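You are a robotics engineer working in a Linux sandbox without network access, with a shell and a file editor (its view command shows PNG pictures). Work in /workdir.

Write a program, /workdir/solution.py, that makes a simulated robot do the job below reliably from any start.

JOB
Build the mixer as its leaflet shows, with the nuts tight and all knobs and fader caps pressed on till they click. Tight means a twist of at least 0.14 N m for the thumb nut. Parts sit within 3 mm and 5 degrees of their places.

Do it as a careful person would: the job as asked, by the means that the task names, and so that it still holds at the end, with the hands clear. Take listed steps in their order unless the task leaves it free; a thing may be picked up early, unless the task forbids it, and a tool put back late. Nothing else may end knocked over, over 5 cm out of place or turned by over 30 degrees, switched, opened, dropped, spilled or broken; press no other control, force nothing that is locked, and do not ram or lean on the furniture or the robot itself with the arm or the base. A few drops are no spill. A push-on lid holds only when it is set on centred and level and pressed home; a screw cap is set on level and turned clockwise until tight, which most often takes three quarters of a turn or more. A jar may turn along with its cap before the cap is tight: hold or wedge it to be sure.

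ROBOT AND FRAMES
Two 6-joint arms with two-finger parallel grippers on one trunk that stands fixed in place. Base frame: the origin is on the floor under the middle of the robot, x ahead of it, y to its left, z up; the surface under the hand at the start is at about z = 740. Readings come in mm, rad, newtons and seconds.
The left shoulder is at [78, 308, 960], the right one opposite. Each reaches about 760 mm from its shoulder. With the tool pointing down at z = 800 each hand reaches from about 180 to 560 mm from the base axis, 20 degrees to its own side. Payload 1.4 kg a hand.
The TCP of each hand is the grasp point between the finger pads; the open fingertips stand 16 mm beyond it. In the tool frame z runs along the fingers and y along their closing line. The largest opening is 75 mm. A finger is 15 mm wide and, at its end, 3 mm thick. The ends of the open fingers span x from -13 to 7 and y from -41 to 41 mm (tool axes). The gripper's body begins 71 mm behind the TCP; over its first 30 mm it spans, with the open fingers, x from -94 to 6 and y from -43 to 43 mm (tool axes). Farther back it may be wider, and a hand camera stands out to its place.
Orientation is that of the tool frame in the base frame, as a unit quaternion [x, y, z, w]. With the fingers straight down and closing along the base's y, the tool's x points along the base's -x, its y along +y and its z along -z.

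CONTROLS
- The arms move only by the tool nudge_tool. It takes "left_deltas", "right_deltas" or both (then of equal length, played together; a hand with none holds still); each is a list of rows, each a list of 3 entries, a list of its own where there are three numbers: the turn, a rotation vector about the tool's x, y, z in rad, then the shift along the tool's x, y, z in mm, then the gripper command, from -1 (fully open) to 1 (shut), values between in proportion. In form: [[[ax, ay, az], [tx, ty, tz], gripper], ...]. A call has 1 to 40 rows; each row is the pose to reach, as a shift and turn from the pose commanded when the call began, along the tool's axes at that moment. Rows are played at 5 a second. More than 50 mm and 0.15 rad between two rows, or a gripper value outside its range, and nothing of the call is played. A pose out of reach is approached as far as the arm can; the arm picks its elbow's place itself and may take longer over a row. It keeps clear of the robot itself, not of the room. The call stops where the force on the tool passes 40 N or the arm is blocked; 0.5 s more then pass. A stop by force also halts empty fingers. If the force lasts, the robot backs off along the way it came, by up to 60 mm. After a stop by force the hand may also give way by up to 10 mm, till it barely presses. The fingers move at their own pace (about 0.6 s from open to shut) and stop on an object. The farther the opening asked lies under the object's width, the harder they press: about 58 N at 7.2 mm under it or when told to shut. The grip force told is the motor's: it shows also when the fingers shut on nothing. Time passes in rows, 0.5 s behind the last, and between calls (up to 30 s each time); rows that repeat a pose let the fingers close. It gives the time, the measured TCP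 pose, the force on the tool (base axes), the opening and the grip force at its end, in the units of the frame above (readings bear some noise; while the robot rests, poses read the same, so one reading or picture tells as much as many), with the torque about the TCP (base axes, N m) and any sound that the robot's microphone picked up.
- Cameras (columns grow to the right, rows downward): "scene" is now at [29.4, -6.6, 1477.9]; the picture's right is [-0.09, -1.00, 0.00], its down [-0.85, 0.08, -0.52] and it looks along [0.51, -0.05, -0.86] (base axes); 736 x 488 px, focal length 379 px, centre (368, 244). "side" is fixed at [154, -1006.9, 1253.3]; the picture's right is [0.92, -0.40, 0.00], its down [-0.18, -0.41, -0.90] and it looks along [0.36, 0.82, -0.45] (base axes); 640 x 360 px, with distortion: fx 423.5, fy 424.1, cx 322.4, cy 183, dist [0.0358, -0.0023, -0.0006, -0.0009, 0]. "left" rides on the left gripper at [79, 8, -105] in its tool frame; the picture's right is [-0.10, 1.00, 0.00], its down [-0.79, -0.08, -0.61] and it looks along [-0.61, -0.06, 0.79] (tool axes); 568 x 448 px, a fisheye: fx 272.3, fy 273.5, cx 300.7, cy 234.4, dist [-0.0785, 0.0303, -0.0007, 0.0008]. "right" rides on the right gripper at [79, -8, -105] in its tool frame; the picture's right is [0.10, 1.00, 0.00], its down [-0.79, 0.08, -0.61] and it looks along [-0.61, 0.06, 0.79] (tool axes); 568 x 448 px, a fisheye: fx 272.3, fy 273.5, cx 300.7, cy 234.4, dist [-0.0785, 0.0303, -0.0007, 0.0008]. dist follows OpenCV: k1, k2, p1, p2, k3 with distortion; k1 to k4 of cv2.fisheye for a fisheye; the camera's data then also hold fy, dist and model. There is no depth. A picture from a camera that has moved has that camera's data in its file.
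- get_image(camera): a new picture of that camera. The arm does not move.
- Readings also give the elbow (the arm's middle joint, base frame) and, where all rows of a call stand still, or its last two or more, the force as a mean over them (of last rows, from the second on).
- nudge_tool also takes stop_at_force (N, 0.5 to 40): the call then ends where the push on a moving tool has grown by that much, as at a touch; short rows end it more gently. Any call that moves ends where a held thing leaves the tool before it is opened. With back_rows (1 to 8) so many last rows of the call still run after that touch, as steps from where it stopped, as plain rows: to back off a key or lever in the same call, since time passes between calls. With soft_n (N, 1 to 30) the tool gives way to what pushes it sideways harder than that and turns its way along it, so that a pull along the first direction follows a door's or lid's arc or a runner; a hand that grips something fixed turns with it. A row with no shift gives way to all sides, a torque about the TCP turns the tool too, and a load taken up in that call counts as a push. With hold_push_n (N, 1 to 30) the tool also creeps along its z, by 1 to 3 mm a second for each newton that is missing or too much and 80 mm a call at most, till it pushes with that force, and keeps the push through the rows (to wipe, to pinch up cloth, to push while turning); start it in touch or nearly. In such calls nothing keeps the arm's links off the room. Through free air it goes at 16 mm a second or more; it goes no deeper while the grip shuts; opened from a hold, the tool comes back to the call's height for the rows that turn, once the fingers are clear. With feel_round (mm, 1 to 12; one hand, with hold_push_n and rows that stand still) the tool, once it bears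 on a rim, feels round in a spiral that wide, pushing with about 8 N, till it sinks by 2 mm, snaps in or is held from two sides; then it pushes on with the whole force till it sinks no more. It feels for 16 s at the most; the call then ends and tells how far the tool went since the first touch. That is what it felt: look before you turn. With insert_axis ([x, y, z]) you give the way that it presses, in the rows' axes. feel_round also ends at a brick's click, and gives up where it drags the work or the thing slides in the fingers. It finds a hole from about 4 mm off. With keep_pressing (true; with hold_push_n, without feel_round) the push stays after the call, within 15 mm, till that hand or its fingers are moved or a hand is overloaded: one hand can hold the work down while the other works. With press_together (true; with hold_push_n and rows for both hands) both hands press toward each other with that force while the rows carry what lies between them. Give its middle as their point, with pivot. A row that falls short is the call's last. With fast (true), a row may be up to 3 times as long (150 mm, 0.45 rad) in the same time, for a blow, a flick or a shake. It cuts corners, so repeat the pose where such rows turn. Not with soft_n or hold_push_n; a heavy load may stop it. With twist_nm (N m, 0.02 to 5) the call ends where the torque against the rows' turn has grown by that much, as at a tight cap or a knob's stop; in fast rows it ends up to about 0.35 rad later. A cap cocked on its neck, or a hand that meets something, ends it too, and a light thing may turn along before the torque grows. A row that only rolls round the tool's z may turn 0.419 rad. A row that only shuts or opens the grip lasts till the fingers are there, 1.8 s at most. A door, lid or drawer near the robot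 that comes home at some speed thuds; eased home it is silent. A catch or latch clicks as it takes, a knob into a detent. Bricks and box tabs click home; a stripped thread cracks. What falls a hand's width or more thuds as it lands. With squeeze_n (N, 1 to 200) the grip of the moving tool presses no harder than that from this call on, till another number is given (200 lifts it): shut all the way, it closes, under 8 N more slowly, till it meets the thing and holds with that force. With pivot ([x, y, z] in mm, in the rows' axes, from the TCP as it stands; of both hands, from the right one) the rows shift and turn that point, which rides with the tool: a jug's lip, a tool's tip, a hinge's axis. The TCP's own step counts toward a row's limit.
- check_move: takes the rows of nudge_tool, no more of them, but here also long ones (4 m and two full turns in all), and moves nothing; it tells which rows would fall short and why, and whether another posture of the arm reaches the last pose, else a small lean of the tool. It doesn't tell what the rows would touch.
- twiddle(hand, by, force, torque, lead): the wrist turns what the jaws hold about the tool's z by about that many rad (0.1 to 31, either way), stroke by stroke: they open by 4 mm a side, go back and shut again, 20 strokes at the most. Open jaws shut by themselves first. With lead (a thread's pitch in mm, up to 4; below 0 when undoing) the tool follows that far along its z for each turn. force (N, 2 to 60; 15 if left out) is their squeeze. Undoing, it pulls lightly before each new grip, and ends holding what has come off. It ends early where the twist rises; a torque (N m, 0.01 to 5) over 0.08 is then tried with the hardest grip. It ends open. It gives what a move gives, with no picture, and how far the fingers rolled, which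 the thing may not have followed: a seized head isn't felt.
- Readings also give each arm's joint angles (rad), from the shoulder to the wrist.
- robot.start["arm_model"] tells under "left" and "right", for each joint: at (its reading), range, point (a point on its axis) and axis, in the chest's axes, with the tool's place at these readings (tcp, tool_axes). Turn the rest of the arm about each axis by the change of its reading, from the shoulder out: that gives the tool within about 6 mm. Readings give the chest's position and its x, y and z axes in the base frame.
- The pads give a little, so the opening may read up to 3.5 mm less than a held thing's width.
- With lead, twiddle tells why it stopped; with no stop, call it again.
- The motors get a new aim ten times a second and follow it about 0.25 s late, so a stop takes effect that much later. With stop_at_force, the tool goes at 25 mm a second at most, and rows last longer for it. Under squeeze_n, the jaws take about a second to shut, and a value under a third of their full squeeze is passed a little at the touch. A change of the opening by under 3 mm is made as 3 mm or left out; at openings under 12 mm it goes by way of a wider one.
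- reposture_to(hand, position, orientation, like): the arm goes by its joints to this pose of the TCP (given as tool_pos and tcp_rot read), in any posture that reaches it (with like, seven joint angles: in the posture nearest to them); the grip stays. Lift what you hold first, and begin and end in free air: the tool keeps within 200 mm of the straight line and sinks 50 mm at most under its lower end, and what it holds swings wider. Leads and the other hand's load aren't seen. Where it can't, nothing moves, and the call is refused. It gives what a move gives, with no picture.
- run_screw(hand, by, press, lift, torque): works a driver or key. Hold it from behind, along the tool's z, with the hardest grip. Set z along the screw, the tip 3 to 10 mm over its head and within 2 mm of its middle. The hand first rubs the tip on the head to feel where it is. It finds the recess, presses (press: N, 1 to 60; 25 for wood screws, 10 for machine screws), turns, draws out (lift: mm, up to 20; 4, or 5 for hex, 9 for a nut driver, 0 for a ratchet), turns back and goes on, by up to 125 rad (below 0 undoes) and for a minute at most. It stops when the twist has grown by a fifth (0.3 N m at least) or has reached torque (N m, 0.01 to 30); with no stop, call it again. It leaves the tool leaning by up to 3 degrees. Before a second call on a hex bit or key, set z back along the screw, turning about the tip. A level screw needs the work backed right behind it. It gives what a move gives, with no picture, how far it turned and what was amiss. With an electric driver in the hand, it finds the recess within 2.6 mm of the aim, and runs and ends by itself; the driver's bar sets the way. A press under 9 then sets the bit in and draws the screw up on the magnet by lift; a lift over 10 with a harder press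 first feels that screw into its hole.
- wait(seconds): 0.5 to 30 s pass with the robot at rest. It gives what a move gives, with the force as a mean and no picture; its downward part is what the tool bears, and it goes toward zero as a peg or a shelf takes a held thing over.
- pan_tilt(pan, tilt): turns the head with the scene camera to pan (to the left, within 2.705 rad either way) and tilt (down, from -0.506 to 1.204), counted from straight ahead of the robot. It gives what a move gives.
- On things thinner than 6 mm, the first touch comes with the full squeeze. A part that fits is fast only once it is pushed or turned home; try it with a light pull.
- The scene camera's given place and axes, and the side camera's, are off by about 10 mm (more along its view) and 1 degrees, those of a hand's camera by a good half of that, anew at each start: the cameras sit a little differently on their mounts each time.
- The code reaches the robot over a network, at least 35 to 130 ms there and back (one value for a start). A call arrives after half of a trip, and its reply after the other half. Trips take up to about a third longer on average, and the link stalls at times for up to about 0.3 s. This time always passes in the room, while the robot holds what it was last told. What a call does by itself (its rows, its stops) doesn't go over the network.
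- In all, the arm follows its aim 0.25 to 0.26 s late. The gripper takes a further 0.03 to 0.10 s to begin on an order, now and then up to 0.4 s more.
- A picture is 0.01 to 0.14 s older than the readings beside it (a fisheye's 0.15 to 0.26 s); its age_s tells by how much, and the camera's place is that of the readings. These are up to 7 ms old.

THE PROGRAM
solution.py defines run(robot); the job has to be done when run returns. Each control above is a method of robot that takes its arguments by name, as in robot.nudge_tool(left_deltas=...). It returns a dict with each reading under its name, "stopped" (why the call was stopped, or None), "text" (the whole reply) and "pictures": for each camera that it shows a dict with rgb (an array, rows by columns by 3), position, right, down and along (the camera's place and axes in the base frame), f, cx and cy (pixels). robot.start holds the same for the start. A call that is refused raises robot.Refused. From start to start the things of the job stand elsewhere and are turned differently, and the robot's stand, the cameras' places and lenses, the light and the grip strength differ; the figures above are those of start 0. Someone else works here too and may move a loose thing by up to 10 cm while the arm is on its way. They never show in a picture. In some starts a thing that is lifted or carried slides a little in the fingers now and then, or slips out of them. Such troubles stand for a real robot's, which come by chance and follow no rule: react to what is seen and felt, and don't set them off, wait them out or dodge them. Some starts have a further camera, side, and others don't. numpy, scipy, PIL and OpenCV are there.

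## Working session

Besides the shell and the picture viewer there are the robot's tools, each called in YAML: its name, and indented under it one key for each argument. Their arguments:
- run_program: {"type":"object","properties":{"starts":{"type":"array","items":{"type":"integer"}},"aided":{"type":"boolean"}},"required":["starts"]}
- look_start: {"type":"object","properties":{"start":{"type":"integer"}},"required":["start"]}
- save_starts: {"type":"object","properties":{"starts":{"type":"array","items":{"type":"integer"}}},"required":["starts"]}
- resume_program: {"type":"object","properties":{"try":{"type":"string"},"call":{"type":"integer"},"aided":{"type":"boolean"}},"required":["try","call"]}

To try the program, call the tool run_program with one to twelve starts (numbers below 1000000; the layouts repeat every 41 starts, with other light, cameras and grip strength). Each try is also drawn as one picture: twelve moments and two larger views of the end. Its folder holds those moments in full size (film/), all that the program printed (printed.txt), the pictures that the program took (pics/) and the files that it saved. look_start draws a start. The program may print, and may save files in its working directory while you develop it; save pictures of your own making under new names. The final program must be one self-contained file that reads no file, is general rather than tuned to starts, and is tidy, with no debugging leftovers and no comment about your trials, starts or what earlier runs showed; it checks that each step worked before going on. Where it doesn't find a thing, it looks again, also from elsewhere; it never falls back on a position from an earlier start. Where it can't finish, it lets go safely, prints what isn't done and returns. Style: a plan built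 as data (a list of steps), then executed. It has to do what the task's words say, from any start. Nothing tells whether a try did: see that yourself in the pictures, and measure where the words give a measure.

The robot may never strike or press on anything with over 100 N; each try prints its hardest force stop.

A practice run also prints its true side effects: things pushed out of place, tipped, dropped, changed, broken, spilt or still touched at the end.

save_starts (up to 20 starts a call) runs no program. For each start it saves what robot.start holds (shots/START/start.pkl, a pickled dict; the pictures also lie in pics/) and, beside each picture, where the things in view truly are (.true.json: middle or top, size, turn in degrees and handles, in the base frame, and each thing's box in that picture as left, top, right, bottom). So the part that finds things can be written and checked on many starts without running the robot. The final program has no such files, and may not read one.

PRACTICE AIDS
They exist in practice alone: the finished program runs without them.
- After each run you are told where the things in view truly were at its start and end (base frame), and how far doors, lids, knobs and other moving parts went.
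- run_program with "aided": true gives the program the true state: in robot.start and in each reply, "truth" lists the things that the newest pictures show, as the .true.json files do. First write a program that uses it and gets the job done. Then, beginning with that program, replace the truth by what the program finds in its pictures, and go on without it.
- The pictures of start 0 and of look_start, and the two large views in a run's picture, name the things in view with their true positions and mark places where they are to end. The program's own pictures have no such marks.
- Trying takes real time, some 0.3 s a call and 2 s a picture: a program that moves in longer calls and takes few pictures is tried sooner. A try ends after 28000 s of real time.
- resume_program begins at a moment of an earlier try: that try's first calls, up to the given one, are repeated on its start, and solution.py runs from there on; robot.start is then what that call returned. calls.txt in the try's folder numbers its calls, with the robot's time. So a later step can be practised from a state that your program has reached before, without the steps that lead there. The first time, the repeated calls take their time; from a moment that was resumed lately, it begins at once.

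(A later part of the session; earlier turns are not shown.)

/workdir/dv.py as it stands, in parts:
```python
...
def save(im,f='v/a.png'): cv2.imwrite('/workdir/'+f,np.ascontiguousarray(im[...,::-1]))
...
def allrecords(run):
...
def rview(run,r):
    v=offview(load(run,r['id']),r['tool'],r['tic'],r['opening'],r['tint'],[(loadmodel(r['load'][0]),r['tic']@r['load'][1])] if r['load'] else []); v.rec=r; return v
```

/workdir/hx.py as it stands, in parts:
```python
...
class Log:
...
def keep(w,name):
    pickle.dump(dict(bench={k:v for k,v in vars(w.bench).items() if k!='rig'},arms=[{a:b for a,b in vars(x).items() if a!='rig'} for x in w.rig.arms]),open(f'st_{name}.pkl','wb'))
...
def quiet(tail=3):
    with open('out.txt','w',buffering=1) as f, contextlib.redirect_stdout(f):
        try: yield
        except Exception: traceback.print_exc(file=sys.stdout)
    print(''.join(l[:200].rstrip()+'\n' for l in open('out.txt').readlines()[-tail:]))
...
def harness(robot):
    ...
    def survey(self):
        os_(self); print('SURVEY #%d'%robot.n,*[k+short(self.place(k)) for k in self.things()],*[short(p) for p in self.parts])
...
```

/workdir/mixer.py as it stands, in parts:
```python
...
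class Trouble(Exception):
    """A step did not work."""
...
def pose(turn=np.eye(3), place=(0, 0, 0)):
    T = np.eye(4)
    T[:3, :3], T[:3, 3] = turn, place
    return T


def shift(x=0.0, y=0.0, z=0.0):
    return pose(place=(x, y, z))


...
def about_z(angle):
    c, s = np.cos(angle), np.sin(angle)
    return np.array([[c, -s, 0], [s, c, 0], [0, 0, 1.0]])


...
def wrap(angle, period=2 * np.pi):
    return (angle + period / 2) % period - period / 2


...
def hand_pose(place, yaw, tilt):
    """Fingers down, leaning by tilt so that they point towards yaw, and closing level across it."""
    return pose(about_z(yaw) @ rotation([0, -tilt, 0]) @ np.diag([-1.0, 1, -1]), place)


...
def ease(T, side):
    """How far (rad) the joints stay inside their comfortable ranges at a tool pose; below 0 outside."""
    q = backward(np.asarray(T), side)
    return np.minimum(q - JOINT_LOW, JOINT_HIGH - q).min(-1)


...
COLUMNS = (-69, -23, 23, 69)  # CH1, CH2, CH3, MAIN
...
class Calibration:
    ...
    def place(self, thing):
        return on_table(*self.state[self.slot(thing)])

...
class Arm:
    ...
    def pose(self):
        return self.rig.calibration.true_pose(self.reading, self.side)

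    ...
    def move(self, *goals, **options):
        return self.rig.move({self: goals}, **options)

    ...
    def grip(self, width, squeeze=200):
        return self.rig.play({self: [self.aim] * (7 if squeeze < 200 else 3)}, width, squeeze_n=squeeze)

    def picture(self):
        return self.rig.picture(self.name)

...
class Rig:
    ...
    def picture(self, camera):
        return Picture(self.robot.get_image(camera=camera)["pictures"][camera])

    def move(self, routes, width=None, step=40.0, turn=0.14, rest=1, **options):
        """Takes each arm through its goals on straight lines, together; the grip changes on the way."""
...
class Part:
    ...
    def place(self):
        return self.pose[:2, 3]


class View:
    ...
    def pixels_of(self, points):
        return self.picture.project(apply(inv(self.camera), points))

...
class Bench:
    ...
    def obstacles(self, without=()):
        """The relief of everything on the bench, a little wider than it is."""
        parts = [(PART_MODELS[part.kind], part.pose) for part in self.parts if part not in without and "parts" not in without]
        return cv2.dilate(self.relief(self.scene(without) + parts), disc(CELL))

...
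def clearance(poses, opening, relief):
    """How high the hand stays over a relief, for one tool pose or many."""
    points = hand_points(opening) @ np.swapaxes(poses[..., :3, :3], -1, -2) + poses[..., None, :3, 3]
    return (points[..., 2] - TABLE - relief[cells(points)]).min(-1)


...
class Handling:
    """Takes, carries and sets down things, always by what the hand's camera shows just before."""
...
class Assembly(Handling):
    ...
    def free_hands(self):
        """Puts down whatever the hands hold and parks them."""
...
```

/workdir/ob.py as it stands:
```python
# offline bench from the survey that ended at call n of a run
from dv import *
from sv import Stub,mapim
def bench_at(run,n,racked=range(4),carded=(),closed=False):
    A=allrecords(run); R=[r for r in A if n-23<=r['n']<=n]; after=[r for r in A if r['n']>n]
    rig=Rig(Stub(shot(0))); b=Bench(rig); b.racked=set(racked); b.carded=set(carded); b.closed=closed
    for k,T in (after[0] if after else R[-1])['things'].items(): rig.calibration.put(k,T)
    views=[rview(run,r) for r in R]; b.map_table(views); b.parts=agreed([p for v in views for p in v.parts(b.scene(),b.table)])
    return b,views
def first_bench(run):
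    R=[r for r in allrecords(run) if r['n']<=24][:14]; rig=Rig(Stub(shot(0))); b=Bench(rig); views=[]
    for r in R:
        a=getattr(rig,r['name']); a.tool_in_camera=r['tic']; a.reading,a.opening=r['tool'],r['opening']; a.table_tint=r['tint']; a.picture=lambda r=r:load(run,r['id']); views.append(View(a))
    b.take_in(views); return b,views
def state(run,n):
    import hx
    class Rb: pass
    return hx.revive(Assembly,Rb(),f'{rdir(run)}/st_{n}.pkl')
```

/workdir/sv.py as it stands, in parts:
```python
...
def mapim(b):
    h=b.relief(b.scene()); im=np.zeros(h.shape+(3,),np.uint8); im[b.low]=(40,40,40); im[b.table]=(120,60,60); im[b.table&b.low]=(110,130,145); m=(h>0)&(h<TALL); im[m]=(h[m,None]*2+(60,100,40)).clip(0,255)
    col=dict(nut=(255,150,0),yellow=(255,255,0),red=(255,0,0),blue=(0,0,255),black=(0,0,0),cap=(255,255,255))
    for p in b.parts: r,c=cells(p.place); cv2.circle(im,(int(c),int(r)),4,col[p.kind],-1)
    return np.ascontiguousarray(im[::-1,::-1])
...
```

View /workdir/v/a.png

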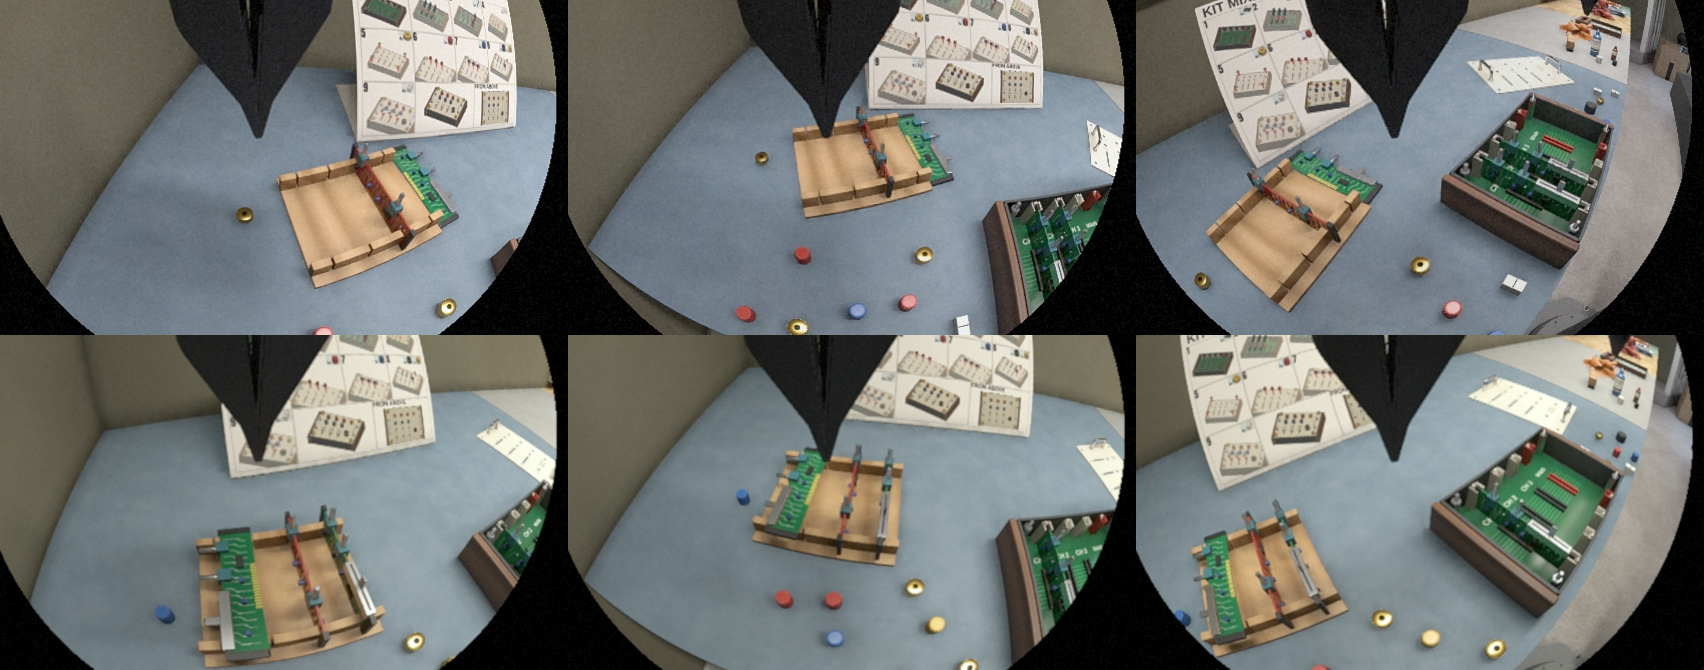

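```bash
cd /workdir; cat > t56.py <<'E'
from ob import *
w=state('039_start20',231); b=w.bench; P=w.planner; L,R=w.rig.arms
print(b.place('case')[:3,3],b.carded)
relief=b.obstacles()
def sh(y,lam,th): return shift(0,y,53)@pose(about_z(lam*DEG))@hand_pose((0,0,0),0,th*DEG)@shift(-1.2,0,-12)
for col in (0,2,3):
  b.carded=set(range(col)); relief=b.obstacles()
  end=b.place('case')@shift(COLUMNS[col],0,CASE_FLOOR)
  for arm in (L,R):
    for y in (52,14 if col<3 else -36):
      s=''
      for th in (-45,-40,-35,35,40,45,50):
        ok=[]
        for lam in range(0,360,15):
          T=end@sh(y,lam,th); e=min(ease(shift(z=12)@T,arm.side),ease(shift(z=50)@T,arm.side))
          if e>0 and abs(wrap(lam*DEG,np.pi))<50*DEG: ok.append(lam if clearance(shift(z=12)@T,16,relief)>0 else -lam-.1)
        s+=f' {th}:'+','.join(str(int(x)) if x>=0 else '(%d)'%-x for x in ok)
      print(col,arm.name[0],y,s)
im=mapim(b); save(cv2.resize(im,None,fx=2,fy=2,interpolation=0))
E
python3 t56.py
```

```text
[413.67   6.66 740.  ] {0, 1}
0 l 52  -45:150,165,180,315 -40:150,165,180,315,330 -35:150,165,180,315,330 35:0,15,30,45,135,150,330,345 40:0,15,30,45,135,150,330,345 45:0,15,30,45,135,150,330,345 50:0,15,30,45,135,330,345
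0 l 14  -45:150,165,180,315,330 -40:150,165,180,315,330 -35:150,165,180,315,330 35:0,15,30,45,135,150,330,345 40:0,15,30,45,135,150,330,345 45:0,15,30,45,135,330,345 50:0,15,30,45,135,330,345
0 r 52  -45:15 -40:15 -35:15 35:135,150,165,180 40:135,150,165,180 45:135,150,165,180,195 50:135,150,165,180,195
0 r 14  -45:15 -40:15,30 -35:15,30 35:135,150,165,180,195 40:135,150,165,180,195 45:135,150,165,180,195 50:135,150,165,180,195
2 l 52  -45:165 -40:165 -35:165 35:0,15,30,45,345 40:0,15,30,45,345 45:0,15,30,45,345 50:0,15,30,45,345
2 l 14  -45:(150),(165) -40:150,165 -35:150,165 35:0,15,30,45,135,330,345 40:0,15,30,45,135,330,345 45:0,15,30,45,330,345 50:0,15,30,45,330,345
2 r 52  -45:0,15,(225) -40:0,15,225 -35:0,15,225 35:45,135,150,165,180,195 40:45,135,150,165,180,195 45:45,135,150,165,180,195 50:45,135,150,165,180,195
2 r 14  -45:15,30,225 -40:15,30,225 -35:15,30,225 35:30,45,135,150,165,180,195,210 40:45,135,150,165,180,195,210 45:45,135,150,165,180,195,210 50:45,135,150,165,180,195,210
3 l 52  -45:165 -40:165 -35:165 35:0,15,30,45,345 40:0,15,30,45,345 45:0,15,30,45,345 50:0,15,30,45,345
3 l -36  -45:(135),(150) -40:135,150 -35:135,150 35:0,15,30,45,315,330,345 40:0,15,30,45,315,330,345 45:0,15,30,45,315,330,345 50:0,15,30,45,315,330,345
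3 r 52  -45:0,15,(225) -40:0,15,210,225 -35:0,15,210,225 35:30,45,135,150,165,180,195,210 40:30,45,135,150,165,180,195 45:30,45,135,150,165,180,195 50:45,135,150,165,180,195
3 r -36  -45:0,15,30,210,225 -40:0,15,30,45,210,225 -35:0,15,30,45,210,225 35:30,45,135,150,165,180,195,210 40:30,45,135,150,165,180,195,210 45:45,135,150,165,180,195,210 50:45,135,150,165,180,195,210
```

View /workdir/v/a.png

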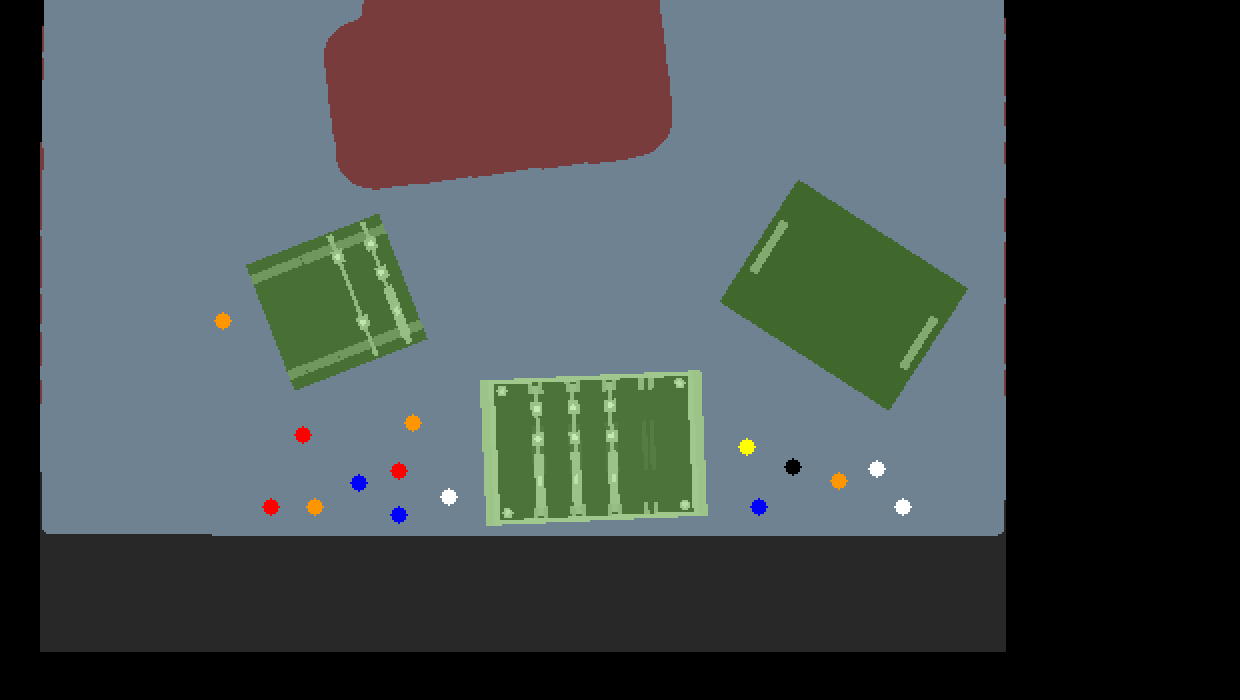

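```bash
cd /workdir; grep -H "slipped out" runs/*/out.txt | grep -v RAISED | cut -c1-130; ls runs | wc -l; ls -d runs/03[5-9]*; du -sh runs; df -h . | tail -1
```

```text
runs/030_start1/out.txt:faceplate: the plate slipped out of the right hand
runs/037_start8/out.txt:card of channel 2: the card slipped out of the left hand
runs/039_start20/out.txt:card of channel 3: the card slipped out of the left hand
89
runs/035_start3
runs/035_start41
runs/035_start42
runs/035_start48
runs/035_start5
runs/035_start51
runs/035_start57
runs/035_start65
runs/036_start17
runs/037_start11
runs/037_start17
runs/037_start41
runs/037_start6
runs/037_start8
runs/037_start9
runs/038_start17
runs/039_start11
runs/039_start14
runs/039_start15
runs/039_start18
runs/039_start19
runs/039_start20
runs/039_start21
runs/039_start22
runs/039_start23
runs/039_start6
3.5G	runs
/dev/vda        252G  6.1G   76G   8% /
```

```bash
cd /workdir; cat > t57.py <<'E'
from ob import *
ims=[]
for run,n,box_ in (('039_start20',253,(60,90,200,200)),('037_start8',238,(270,10,410,150)),('039_start20',256,(190,120,330,230))):
    r=[r for r in allrecords(run) if r['n']==n][0]; v=rview(run,r); x0,y0,x1,y1=box_; y1=y0+140
    im=v.picture.rgb[y0:y1,x0:x1]; m=np.zeros_like(im); m[v.masks['green'][y0:y1,x0:x1]]=(0,200,0); m[v.masks['red'][y0:y1,x0:x1]]=(220,0,0); m[v.masks['yellow'][y0:y1,x0:x1]]=(255,255,0); m[v.masks['wood'][y0:y1,x0:x1]]=(120,80,0)
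    hue=np.arctan2(v.tint[...,1],v.tint[...,0])/DEG; m[((abs(hue)>165)&(norm(v.tint,axis=-1)>.22))[y0:y1,x0:x1]]=(0,255,255)
    ims.append(np.vstack([cv2.resize(np.ascontiguousarray(a[::-1,::-1]),None,fx=3.5,fy=3.5,interpolation=k) for a,k in((im,2),(m,0))]))
save(np.hstack(ims))
E
python3 t57.py
```

```text
(no output)
```

View /workdir/v/a.png

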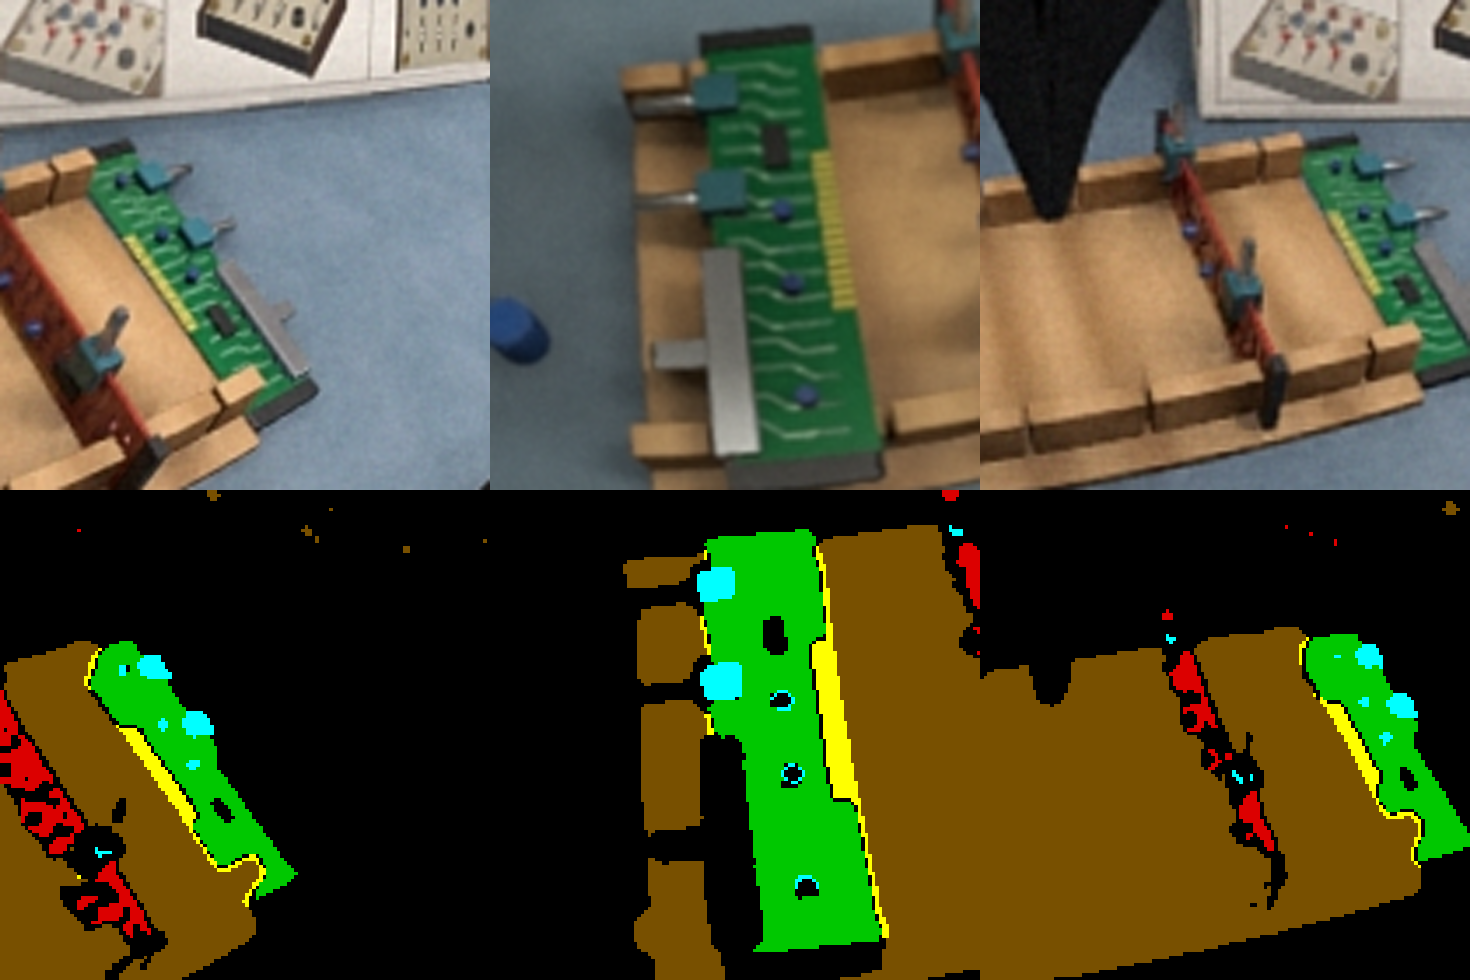

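```bash
cd /workdir; cat >> hx.py <<'E'
def dropper(robot,columns,stop=False):
    """Practice only: opens the fingers once per listed column, just after the card is lifted."""
    old=Handling.slide_in; todo=set(columns); rng=np.random.default_rng(int(abs(robot.start['left_tool_pos'][0])*10))
    def slide_in(self,arm,thing,seat):
        col=int(np.argmin(abs(np.array(COLUMNS)-seat[0,3])))
        if thing=='case' and col in todo:
            todo.discard(col); arm.move(shift(*rng.normal(0,2,2))@arm.pose); arm.load=None; arm.grip(arm.opening+7); print('DROPPED',col,'#%d'%robot.n)
            if stop:
                self.free_hands(); self.bench.survey(); keep(self,'drop'); print('KEPT #%d'%robot.n); raise KeyboardInterrupt
            raise Trouble('the card was dropped on purpose')
        return old(self,arm,thing,seat)
    Handling.slide_in=slide_in
E
cat > solution.py <<'E'
import sys; sys.path.insert(0,'/workdir')
from hx import *
def run(robot):
  with quiet(1):
    robot=harness(robot); dropper(robot,[(0,0,1,2,3,1)[int(abs(robot.start['left_tool_pos'][0])*10)%6]],True)
    try: M.run(robot)
    except KeyboardInterrupt: pass
E
```

```text
(no output)
```

run_program:
  starts: [2,3,7,9,12,13,15,21]
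  aided: true

```text
start 2: the program ran to its end; ended at 357 s after 238 calls; force stops 0; side effects: none; picture: runs/040_start2/film.png
truly, at the start (base frame, mm): mixer case middle [616.0, 30.0, 770.0], turned -90.0 degrees; channel card middle [590.0, 401.0, 776.0], turned -85.0 degrees; channel card middle [602.0, 269.0, 776.0], turned -85.0 degrees; channel card middle [594.0, 357.0, 776.0], turned -85.0 degrees; main card middle [598.0, 313.0, 776.0], turned -85.0 degrees; faceplate middle [634.0, -312.0, 758.0], turned -179.0 degrees; thumb nut middle [468.0, 405.0, 746.0], turned 22.0 degrees; thumb nut middle [656.0, 504.0, 746.0], turned 34.0 degrees; thumb nut middle [424.0, -67.0, 746.0], turned -30.0 degrees; thumb nut middle [439.0, 58.0, 746.0], turned 177.0 degrees; red knob middle [477.0, 143.0, 749.0], turned 27.0 degrees; red knob middle [416.0, 12.0, 749.0], turned 112.0 degrees; red knob middle [516.0, -194.0, 749.0], turned -85.0 degrees; blue knob middle [433.0, 236.0, 749.0], turned 107.0 degrees; blue knob middle [448.0, -121.0, 749.0], turned 39.0 degrees; blue knob middle [459.0, 329.0, 749.0], turned 70.0 degrees
truly, at the end (base frame, mm): mixer case middle [447.0, 13.0, 770.0], turned -86.0 degrees; channel card middle [443.0, 82.0, 778.0], turned -86.0 degrees; channel card middle [602.0, 269.0, 776.0], turned -85.0 degrees; channel card middle [592.0, 356.0, 776.0], turned -85.0 degrees; main card middle [598.0, 312.0, 776.0], turned -85.0 degrees; faceplate middle [634.0, -312.0, 758.0], turned -179.0 degrees; thumb nut middle [468.0, 405.0, 746.0], turned 22.0 degrees; thumb nut middle [656.0, 504.0, 746.0], turned 34.0 degrees; thumb nut middle [369.0, -180.0, 746.0], turned -47.0 degrees; thumb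 nut middle [431.0, -179.0, 746.0], turned 57.0 degrees; red knob middle [371.0, 258.0, 749.0], turned 87.0 degrees; red knob middle [371.0, 199.0, 749.0], turned 141.0 degrees; red knob middle [516.0, -194.0, 749.0], turned -85.0 degrees; blue knob middle [433.0, 236.0, 749.0], turned 107.0 degrees; blue knob middle [373.0, -240.0, 749.0], turned 25.0 degrees; blue knob middle [459.0, 329.0, 749.0], turned 70.0 degrees
KEPT #238

start 3: the program ran to its end; ended at 365 s after 246 calls; force stops 0; side effects: none; picture: runs/040_start3/film.png
truly, at the start (base frame, mm): mixer case middle [628.0, 120.0, 770.0], turned -96.0 degrees; channel card middle [619.0, 438.0, 776.0], turned -92.0 degrees; channel card middle [615.0, 306.0, 776.0], turned -92.0 degrees; channel card middle [618.0, 394.0, 776.0], turned -92.0 degrees; main card middle [617.0, 350.0, 776.0], turned -92.0 degrees; faceplate middle [628.0, -239.0, 758.0], turned 95.0 degrees; thumb nut middle [395.0, 446.0, 746.0], turned -150.0 degrees; thumb nut middle [394.0, 4.0, 746.0], turned 177.0 degrees; thumb nut middle [466.0, -3.0, 746.0], turned -85.0 degrees; thumb nut middle [493.0, -264.0, 746.0], turned -164.0 degrees; red knob middle [607.0, 521.0, 749.0], turned -87.0 degrees; red knob middle [495.0, 171.0, 749.0], turned -56.0 degrees; red knob middle [382.0, -64.0, 749.0], turned -127.0 degrees; blue knob middle [496.0, 367.0, 749.0], turned -11.0 degrees; blue knob middle [467.0, 75.0, 749.0], turned 119.0 degrees; blue knob middle [494.0, 295.0, 749.0], turned 159.0 degrees
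truly, at the end (base frame, mm): mixer case middle [435.0, 43.0, 770.0], turned -88.0 degrees; channel card middle [617.0, 466.0, 757.0], turned 161.0 degrees; channel card middle [616.0, 306.0, 776.0], turned -91.0 degrees; channel card middle [618.0, 394.0, 776.0], turned -91.0 degrees; main card middle [617.0, 350.0, 776.0], turned -91.0 degrees; faceplate middle [628.0, -239.0, 758.0], turned 95.0 degrees; thumb nut middle [395.0, 446.0, 746.0], turned -150.0 degrees; thumb nut middle [369.0, -277.0, 746.0], turned 132.0 degrees; thumb nut middle [369.0, -162.0, 746.0], turned -98.0 degrees; thumb nut middle [493.0, -264.0, 746.0], turned -164.0 degrees; red knob middle [607.0, 521.0, 749.0], turned -87.0 degrees; red knob middle [425.0, 276.0, 749.0], turned -41.0 degrees; red knob middle [371.0, -217.0, 749.0], turned -142.0 degrees; blue knob middle [496.0, 367.0, 749.0], turned -11.0 degrees; blue knob middle [366.0, 363.0, 749.0], turned 150.0 degrees; blue knob middle [494.0, 295.0, 749.0], turned 159.0 degrees
KEPT #246

start 7: the program ran to its end; ended at 231 s after 159 calls; force stops 0; side effects: none; picture: runs/040_start7/film.png
truly, at the start (base frame, mm): mixer case middle [596.0, 14.0, 770.0], turned -89.0 degrees; channel card middle [579.0, 363.0, 776.0], turned -92.0 degrees; channel card middle [574.0, 231.0, 776.0], turned -92.0 degrees; channel card middle [578.0, 319.0, 776.0], turned -92.0 degrees; main card middle [576.0, 275.0, 776.0], turned -92.0 degrees; faceplate middle [744.0, -406.0, 758.0], turned -95.0 degrees; thumb nut middle [454.0, 222.0, 746.0], turned -88.0 degrees; thumb nut middle [401.0, 208.0, 746.0], turned 56.0 degrees; thumb nut middle [452.0, -88.0, 746.0], turned 82.0 degrees; thumb nut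 middle [475.0, -354.0, 746.0], turned 153.0 degrees; red knob middle [382.0, 113.0, 749.0], turned -2.0 degrees; red knob middle [380.0, 261.0, 749.0], turned 33.0 degrees; red knob middle [402.0, -167.0, 749.0], turned -149.0 degrees; blue knob middle [697.0, 328.0, 749.0], turned -92.0 degrees; blue knob middle [500.0, -158.0, 749.0], turned -164.0 degrees; blue knob middle [429.0, 103.0, 749.0], turned 170.0 degrees
truly, at the end (base frame, mm): mixer case middle [435.0, 4.0, 770.0], turned -90.0 degrees; channel card middle [582.0, 361.0, 776.0], turned -92.0 degrees; channel card middle [574.0, 229.0, 776.0], turned -92.0 degrees; channel card middle [577.0, 317.0, 776.0], turned -92.0 degrees; main card middle [576.0, 273.0, 776.0], turned -92.0 degrees; faceplate middle [744.0, -406.0, 758.0], turned -95.0 degrees; thumb nut middle [454.0, 222.0, 746.0], turned -88.0 degrees; thumb nut middle [401.0, 208.0, 746.0], turned 56.0 degrees; thumb nut middle [357.0, -271.0, 746.0], turned 53.0 degrees; thumb nut middle [475.0, -354.0, 746.0], turned 153.0 degrees; red knob middle [371.0, 383.0, 749.0], turned 43.0 degrees; red knob middle [380.0, 261.0, 749.0], turned 33.0 degrees; red knob middle [402.0, -167.0, 749.0], turned -149.0 degrees; blue knob middle [697.0, 328.0, 749.0], turned -92.0 degrees; blue knob middle [420.0, -257.0, 749.0], turned -166.0 degrees; blue knob middle [369.0, 324.0, 749.0], turned -160.0 degrees
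KEPT #159

start 9: the program ran to its end; ended at 391 s after 256 calls; force stops 0; side effects: none; picture: runs/040_start9/film.png
truly, at the start (base frame, mm): mixer case middle [557.0, 115.0, 770.0], turned -84.0 degrees; channel card middle [490.0, 445.0, 776.0], turned -82.0 degrees; channel card middle [509.0, 314.0, 776.0], turned -82.0 degrees; channel card middle [496.0, 401.0, 776.0], turned -82.0 degrees; main card middle [503.0, 358.0, 776.0], turned -82.0 degrees; faceplate middle [680.0, -276.0, 758.0], turned 22.0 degrees; thumb nut middle [344.0, 452.0, 746.0], turned 29.0 degrees; thumb nut middle [413.0, 159.0, 746.0], turned -102.0 degrees; thumb nut middle [421.0, 120.0, 746.0], turned -56.0 degrees; thumb nut middle [470.0, -146.0, 746.0], turned -62.0 degrees; red knob middle [375.0, 353.0, 749.0], turned -33.0 degrees; red knob middle [357.0, 79.0, 749.0], turned -118.0 degrees; red knob middle [351.0, -290.0, 749.0], turned -15.0 degrees; blue knob middle [399.0, 510.0, 749.0], turned 29.0 degrees; blue knob middle [487.0, -250.0, 749.0], turned -30.0 degrees; blue knob middle [338.0, 237.0, 749.0], turned -21.0 degrees
truly, at the end (base frame, mm): mixer case middle [406.0, 7.0, 770.0], turned -87.0 degrees; channel card middle [494.0, 424.0, 788.0], turned -82.0 degrees; channel card middle [509.0, 313.0, 776.0], turned -82.0 degrees; channel card middle [497.0, 400.0, 776.0], turned -82.0 degrees; main card middle [503.0, 357.0, 776.0], turned -82.0 degrees; faceplate middle [680.0, -276.0, 758.0], turned 22.0 degrees; thumb nut middle [344.0, 452.0, 746.0], turned 29.0 degrees; thumb nut middle [387.0, 264.0, 746.0], turned -25.0 degrees; thumb nut middle [338.0, 372.0, 746.0], turned -11.0 degrees; thumb nut middle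 [400.0, -246.0, 746.0], turned -62.0 degrees; red knob middle [375.0, 353.0, 749.0], turned -33.0 degrees; red knob middle [322.0, -336.0, 749.0], turned 122.0 degrees; red knob middle [351.0, -290.0, 749.0], turned -15.0 degrees; blue knob middle [399.0, 510.0, 749.0], turned 29.0 degrees; blue knob middle [487.0, -250.0, 749.0], turned -30.0 degrees; blue knob middle [338.0, 237.0, 749.0], turned -21.0 degrees
KEPT #256

start 12: the program ran to its end; ended at 316 s after 207 calls; force stops 0; side effects: none; picture: runs/040_start12/film.png
truly, at the start (base frame, mm): mixer case middle [557.0, -74.0, 770.0], turned -88.0 degrees; channel card middle [522.0, 289.0, 776.0], turned -85.0 degrees; channel card middle [534.0, 157.0, 776.0], turned -85.0 degrees; channel card middle [526.0, 245.0, 776.0], turned -85.0 degrees; main card middle [530.0, 201.0, 776.0], turned -85.0 degrees; faceplate middle [552.0, -402.0, 758.0], turned -111.0 degrees; thumb nut middle [377.0, 110.0, 746.0], turned -3.0 degrees; thumb nut middle [385.0, 226.0, 746.0], turned 6.0 degrees; thumb nut middle [425.0, -152.0, 746.0], turned 141.0 degrees; thumb nut middle [385.0, -428.0, 746.0], turned -53.0 degrees; red knob middle [328.0, -131.0, 749.0], turned -41.0 degrees; red knob middle [335.0, 232.0, 749.0], turned -178.0 degrees; red knob middle [344.0, -357.0, 749.0], turned 55.0 degrees; blue knob middle [379.0, 338.0, 749.0], turned 106.0 degrees; blue knob middle [347.0, 56.0, 749.0], turned 17.0 degrees; blue knob middle [391.0, 38.0, 749.0], turned 29.0 degrees
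truly, at the end (base frame, mm): mixer case middle [411.0, -37.0, 770.0], turned -96.0 degrees; channel card middle [514.0, 351.0, 746.0], turned -171.0 degrees; channel card middle [534.0, 157.0, 776.0], turned -85.0 degrees; channel card middle [526.0, 245.0, 776.0], turned -85.0 degrees; main card middle [530.0, 201.0, 776.0], turned -85.0 degrees; faceplate middle [552.0, -402.0, 758.0], turned -111.0 degrees; thumb nut middle [326.0, 293.0, 746.0], turned 22.0 degrees; thumb nut middle [385.0, 226.0, 746.0], turned 6.0 degrees; thumb nut middle [387.0, -251.0, 746.0], turned 67.0 degrees; thumb nut middle [385.0, -428.0, 746.0], turned -53.0 degrees; red knob middle [398.0, -313.0, 749.0], turned -70.0 degrees; red knob middle [335.0, 232.0, 749.0], turned -178.0 degrees; red knob middle [344.0, -357.0, 749.0], turned 55.0 degrees; blue knob middle [379.0, 338.0, 749.0], turned 106.0 degrees; blue knob middle [328.0, 350.0, 749.0], turned 77.0 degrees; blue knob middle [317.0, 179.0, 749.0], turned 28.0 degrees
KEPT #207

start 13: the program ran to its end; ended at 482 s after 310 calls; force stops 0; side effects: none; picture: runs/040_start13/film.png
truly, at the start (base frame, mm): mixer case middle [631.0, -100.0, 770.0], turned -95.0 degrees; channel card middle [648.0, 297.0, 776.0], turned -124.0 degrees; channel card middle [573.0, 188.0, 776.0], turned -124.0 degrees; channel card middle [623.0, 261.0, 776.0], turned -124.0 degrees; main card middle [598.0, 225.0, 776.0], turned -124.0 degrees; faceplate middle [679.0, -403.0, 758.0], turned -13.0 degrees; thumb nut middle [433.0, 85.0, 746.0], turned 173.0 degrees; thumb nut middle [499.0, 53.0, 746.0], turned -138.0 degrees; thumb nut middle [402.0, -206.0, 746.0], turned -174.0 degrees; thumb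 nut middle [398.0, -135.0, 746.0], turned 178.0 degrees; red knob middle [451.0, 154.0, 749.0], turned 100.0 degrees; red knob middle [451.0, -194.0, 749.0], turned -59.0 degrees; red knob middle [408.0, -30.0, 749.0], turned 132.0 degrees; blue knob middle [426.0, 217.0, 749.0], turned 159.0 degrees; blue knob middle [446.0, 22.0, 749.0], turned -101.0 degrees; blue knob middle [389.0, 276.0, 749.0], turned 137.0 degrees
truly, at the end (base frame, mm): mixer case middle [440.0, 4.0, 770.0], turned -90.0 degrees; channel card middle [441.0, 74.0, 778.0], turned -90.0 degrees; channel card middle [573.0, 188.0, 776.0], turned -125.0 degrees; channel card middle [640.0, 285.0, 773.0], turned -130.0 degrees; main card middle [598.0, 224.0, 776.0], turned -125.0 degrees; faceplate middle [679.0, -403.0, 758.0], turned -13.0 degrees; thumb nut middle [375.0, 392.0, 746.0], turned -141.0 degrees; thumb nut middle [433.0, 335.0, 746.0], turned -66.0 degrees; thumb nut middle [402.0, -206.0, 746.0], turned -174.0 degrees; thumb nut middle [375.0, -433.0, 746.0], turned 134.0 degrees; red knob middle [452.0, 274.0, 749.0], turned 114.0 degrees; red knob middle [373.0, -255.0, 749.0], turned -60.0 degrees; red knob middle [376.0, 196.0, 749.0], turned 162.0 degrees; blue knob middle [426.0, 217.0, 749.0], turned 159.0 degrees; blue knob middle [375.0, 332.0, 749.0], turned -75.0 degrees; blue knob middle [389.0, 276.0, 749.0], turned 137.0 degrees
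KEPT #310

start 15: the program ran to its end; ended at 271 s after 176 calls; force stops 0; side effects: none; picture: runs/040_start15/film.png
truly, at the start (base frame, mm): mixer case middle [565.0, 75.0, 770.0], turned -88.0 degrees; channel card middle [585.0, 417.0, 776.0], turned -103.0 degrees; channel card middle [555.0, 289.0, 776.0], turned -103.0 degrees; channel card middle [575.0, 375.0, 776.0], turned -103.0 degrees; main card middle [565.0, 332.0, 776.0], turned -103.0 degrees; faceplate middle [727.0, -301.0, 758.0], turned 5.0 degrees; thumb nut middle [417.0, 376.0, 746.0], turned 139.0 degrees; thumb nut middle [357.0, -51.0, 746.0], turned -20.0 degrees; thumb nut middle [380.0, 92.0, 746.0], turned 156.0 degrees; thumb nut middle [408.0, -328.0, 746.0], turned -159.0 degrees; red knob middle [432.0, 239.0, 749.0], turned -115.0 degrees; red knob middle [358.0, 191.0, 749.0], turned -77.0 degrees; red knob middle [413.0, -188.0, 749.0], turned -150.0 degrees; blue knob middle [380.0, 49.0, 749.0], turned -9.0 degrees; blue knob middle [531.0, -145.0, 749.0], turned -10.0 degrees; blue knob middle [425.0, 275.0, 749.0], turned 3.0 degrees
truly, at the end (base frame, mm): mixer case middle [406.0, 5.0, 770.0], turned -87.0 degrees; channel card middle [579.0, 416.0, 797.0], turned -103.0 degrees; channel card middle [555.0, 288.0, 776.0], turned -103.0 degrees; channel card middle [575.0, 374.0, 776.0], turned -103.0 degrees; main card middle [565.0, 331.0, 776.0], turned -103.0 degrees; faceplate middle [727.0, -301.0, 758.0], turned 5.0 degrees; thumb nut middle [417.0, 376.0, 746.0], turned 139.0 degrees; thumb nut middle [384.0, -262.0, 746.0], turned -67.0 degrees; thumb nut middle [370.0, 324.0, 746.0], turned -173.0 degrees; thumb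 nut middle [408.0, -328.0, 746.0], turned -159.0 degrees; red knob middle [432.0, 239.0, 749.0], turned -115.0 degrees; red knob middle [323.0, 293.0, 749.0], turned -62.0 degrees; red knob middle [413.0, -188.0, 749.0], turned -150.0 degrees; blue knob middle [322.0, 350.0, 749.0], turned 50.0 degrees; blue knob middle [322.0, -292.0, 749.0], turned 50.0 degrees; blue knob middle [425.0, 275.0, 749.0], turned 3.0 degrees
KEPT #176

start 21: the program ran to its end; ended at 286 s after 185 calls; force stops 0; side effects: none; picture: runs/040_start21/film.png
truly, at the start (base frame, mm): mixer case middle [605.0, 54.0, 770.0], turned -111.0 degrees; channel card middle [629.0, 422.0, 776.0], turned -75.0 degrees; channel card middle [662.0, 294.0, 776.0], turned -75.0 degrees; channel card middle [640.0, 379.0, 776.0], turned -75.0 degrees; main card middle [651.0, 337.0, 776.0], turned -75.0 degrees; faceplate middle [643.0, -265.0, 758.0], turned -97.0 degrees; thumb nut middle [395.0, 431.0, 746.0], turned -156.0 degrees; thumb nut middle [413.0, 300.0, 746.0], turned -179.0 degrees; thumb nut middle [483.0, -196.0, 746.0], turned 22.0 degrees; thumb nut middle [438.0, -344.0, 746.0], turned 89.0 degrees; red knob middle [444.0, 54.0, 749.0], turned -88.0 degrees; red knob middle [381.0, -147.0, 749.0], turned -123.0 degrees; red knob middle [380.0, 16.0, 749.0], turned -56.0 degrees; blue knob middle [415.0, 93.0, 749.0], turned 95.0 degrees; blue knob middle [399.0, -42.0, 749.0], turned -73.0 degrees; blue knob middle [487.0, 289.0, 749.0], turned -22.0 degrees
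truly, at the end (base frame, mm): mixer case middle [432.0, 11.0, 770.0], turned -87.0 degrees; channel card middle [629.0, 422.0, 776.0], turned -75.0 degrees; channel card middle [662.0, 294.0, 776.0], turned -75.0 degrees; channel card middle [640.0, 379.0, 776.0], turned -75.0 degrees; main card middle [651.0, 337.0, 776.0], turned -75.0 degrees; faceplate middle [643.0, -265.0, 758.0], turned -97.0 degrees; thumb nut middle [395.0, 431.0, 746.0], turned -156.0 degrees; thumb nut middle [413.0, 300.0, 746.0], turned -179.0 degrees; thumb nut middle [483.0, -196.0, 746.0], turned 22.0 degrees; thumb nut middle [438.0, -344.0, 746.0], turned 89.0 degrees; red knob middle [365.0, 268.0, 749.0], turned -58.0 degrees; red knob middle [377.0, -182.0, 749.0], turned -138.0 degrees; red knob middle [421.0, -211.0, 749.0], turned -86.0 degrees; blue knob middle [427.0, 359.0, 749.0], turned 140.0 degrees; blue knob middle [377.0, -330.0, 749.0], turned -103.0 degrees; blue knob middle [487.0, 289.0, 749.0], turned -22.0 degrees
KEPT #185
```

```bash
cd /workdir; cat > t58.py <<'E'
from ob import *
import sys
ims=[]
for s in (2,3,7,9,12,13,15,21):
    run=f'040_start{s}'; R=[r for r in allrecords(run)[-14:] if r['name']=='left']
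    v=rview(run,R[1]); c=v.pixels_of(R[1]['things']['rack'][:3,3]+(0,20,20)); x0,y0=int(np.clip(c[0]-110,0,348)),int(np.clip(c[1]-90,0,160))
    im=(255*(v.picture.rgb[y0:y0+180,x0:x0+220]/255.)**.8).astype(np.uint8)[::-1,::-1]
    im=cv2.resize(im,None,fx=2,fy=2,interpolation=2); cv2.putText(im,str(s),(5,25),0,.9,(255,255,0),2); ims.append(im)
save(np.vstack([np.hstack(ims[:4]),np.hstack(ims[4:])]))
E
python3 t58.py; grep -h "DROPPED\|RAISED" runs/040*/out.txt | cut -c1-150
```

```text
DROPPED 0 #181
[38-47] pick RAISED Trouble('the blue part is not where it was')
DROPPED 1 #284
DROPPED 0 #150
DROPPED 1 #212
DROPPED 0 #159
[38-46] pick RAISED Trouble('the fingers missed the nut')
DROPPED 0 #220
DROPPED 0 #133
[154-163] pick RAISED Trouble('the yellow part is not where it was')
DROPPED 0 #230
```

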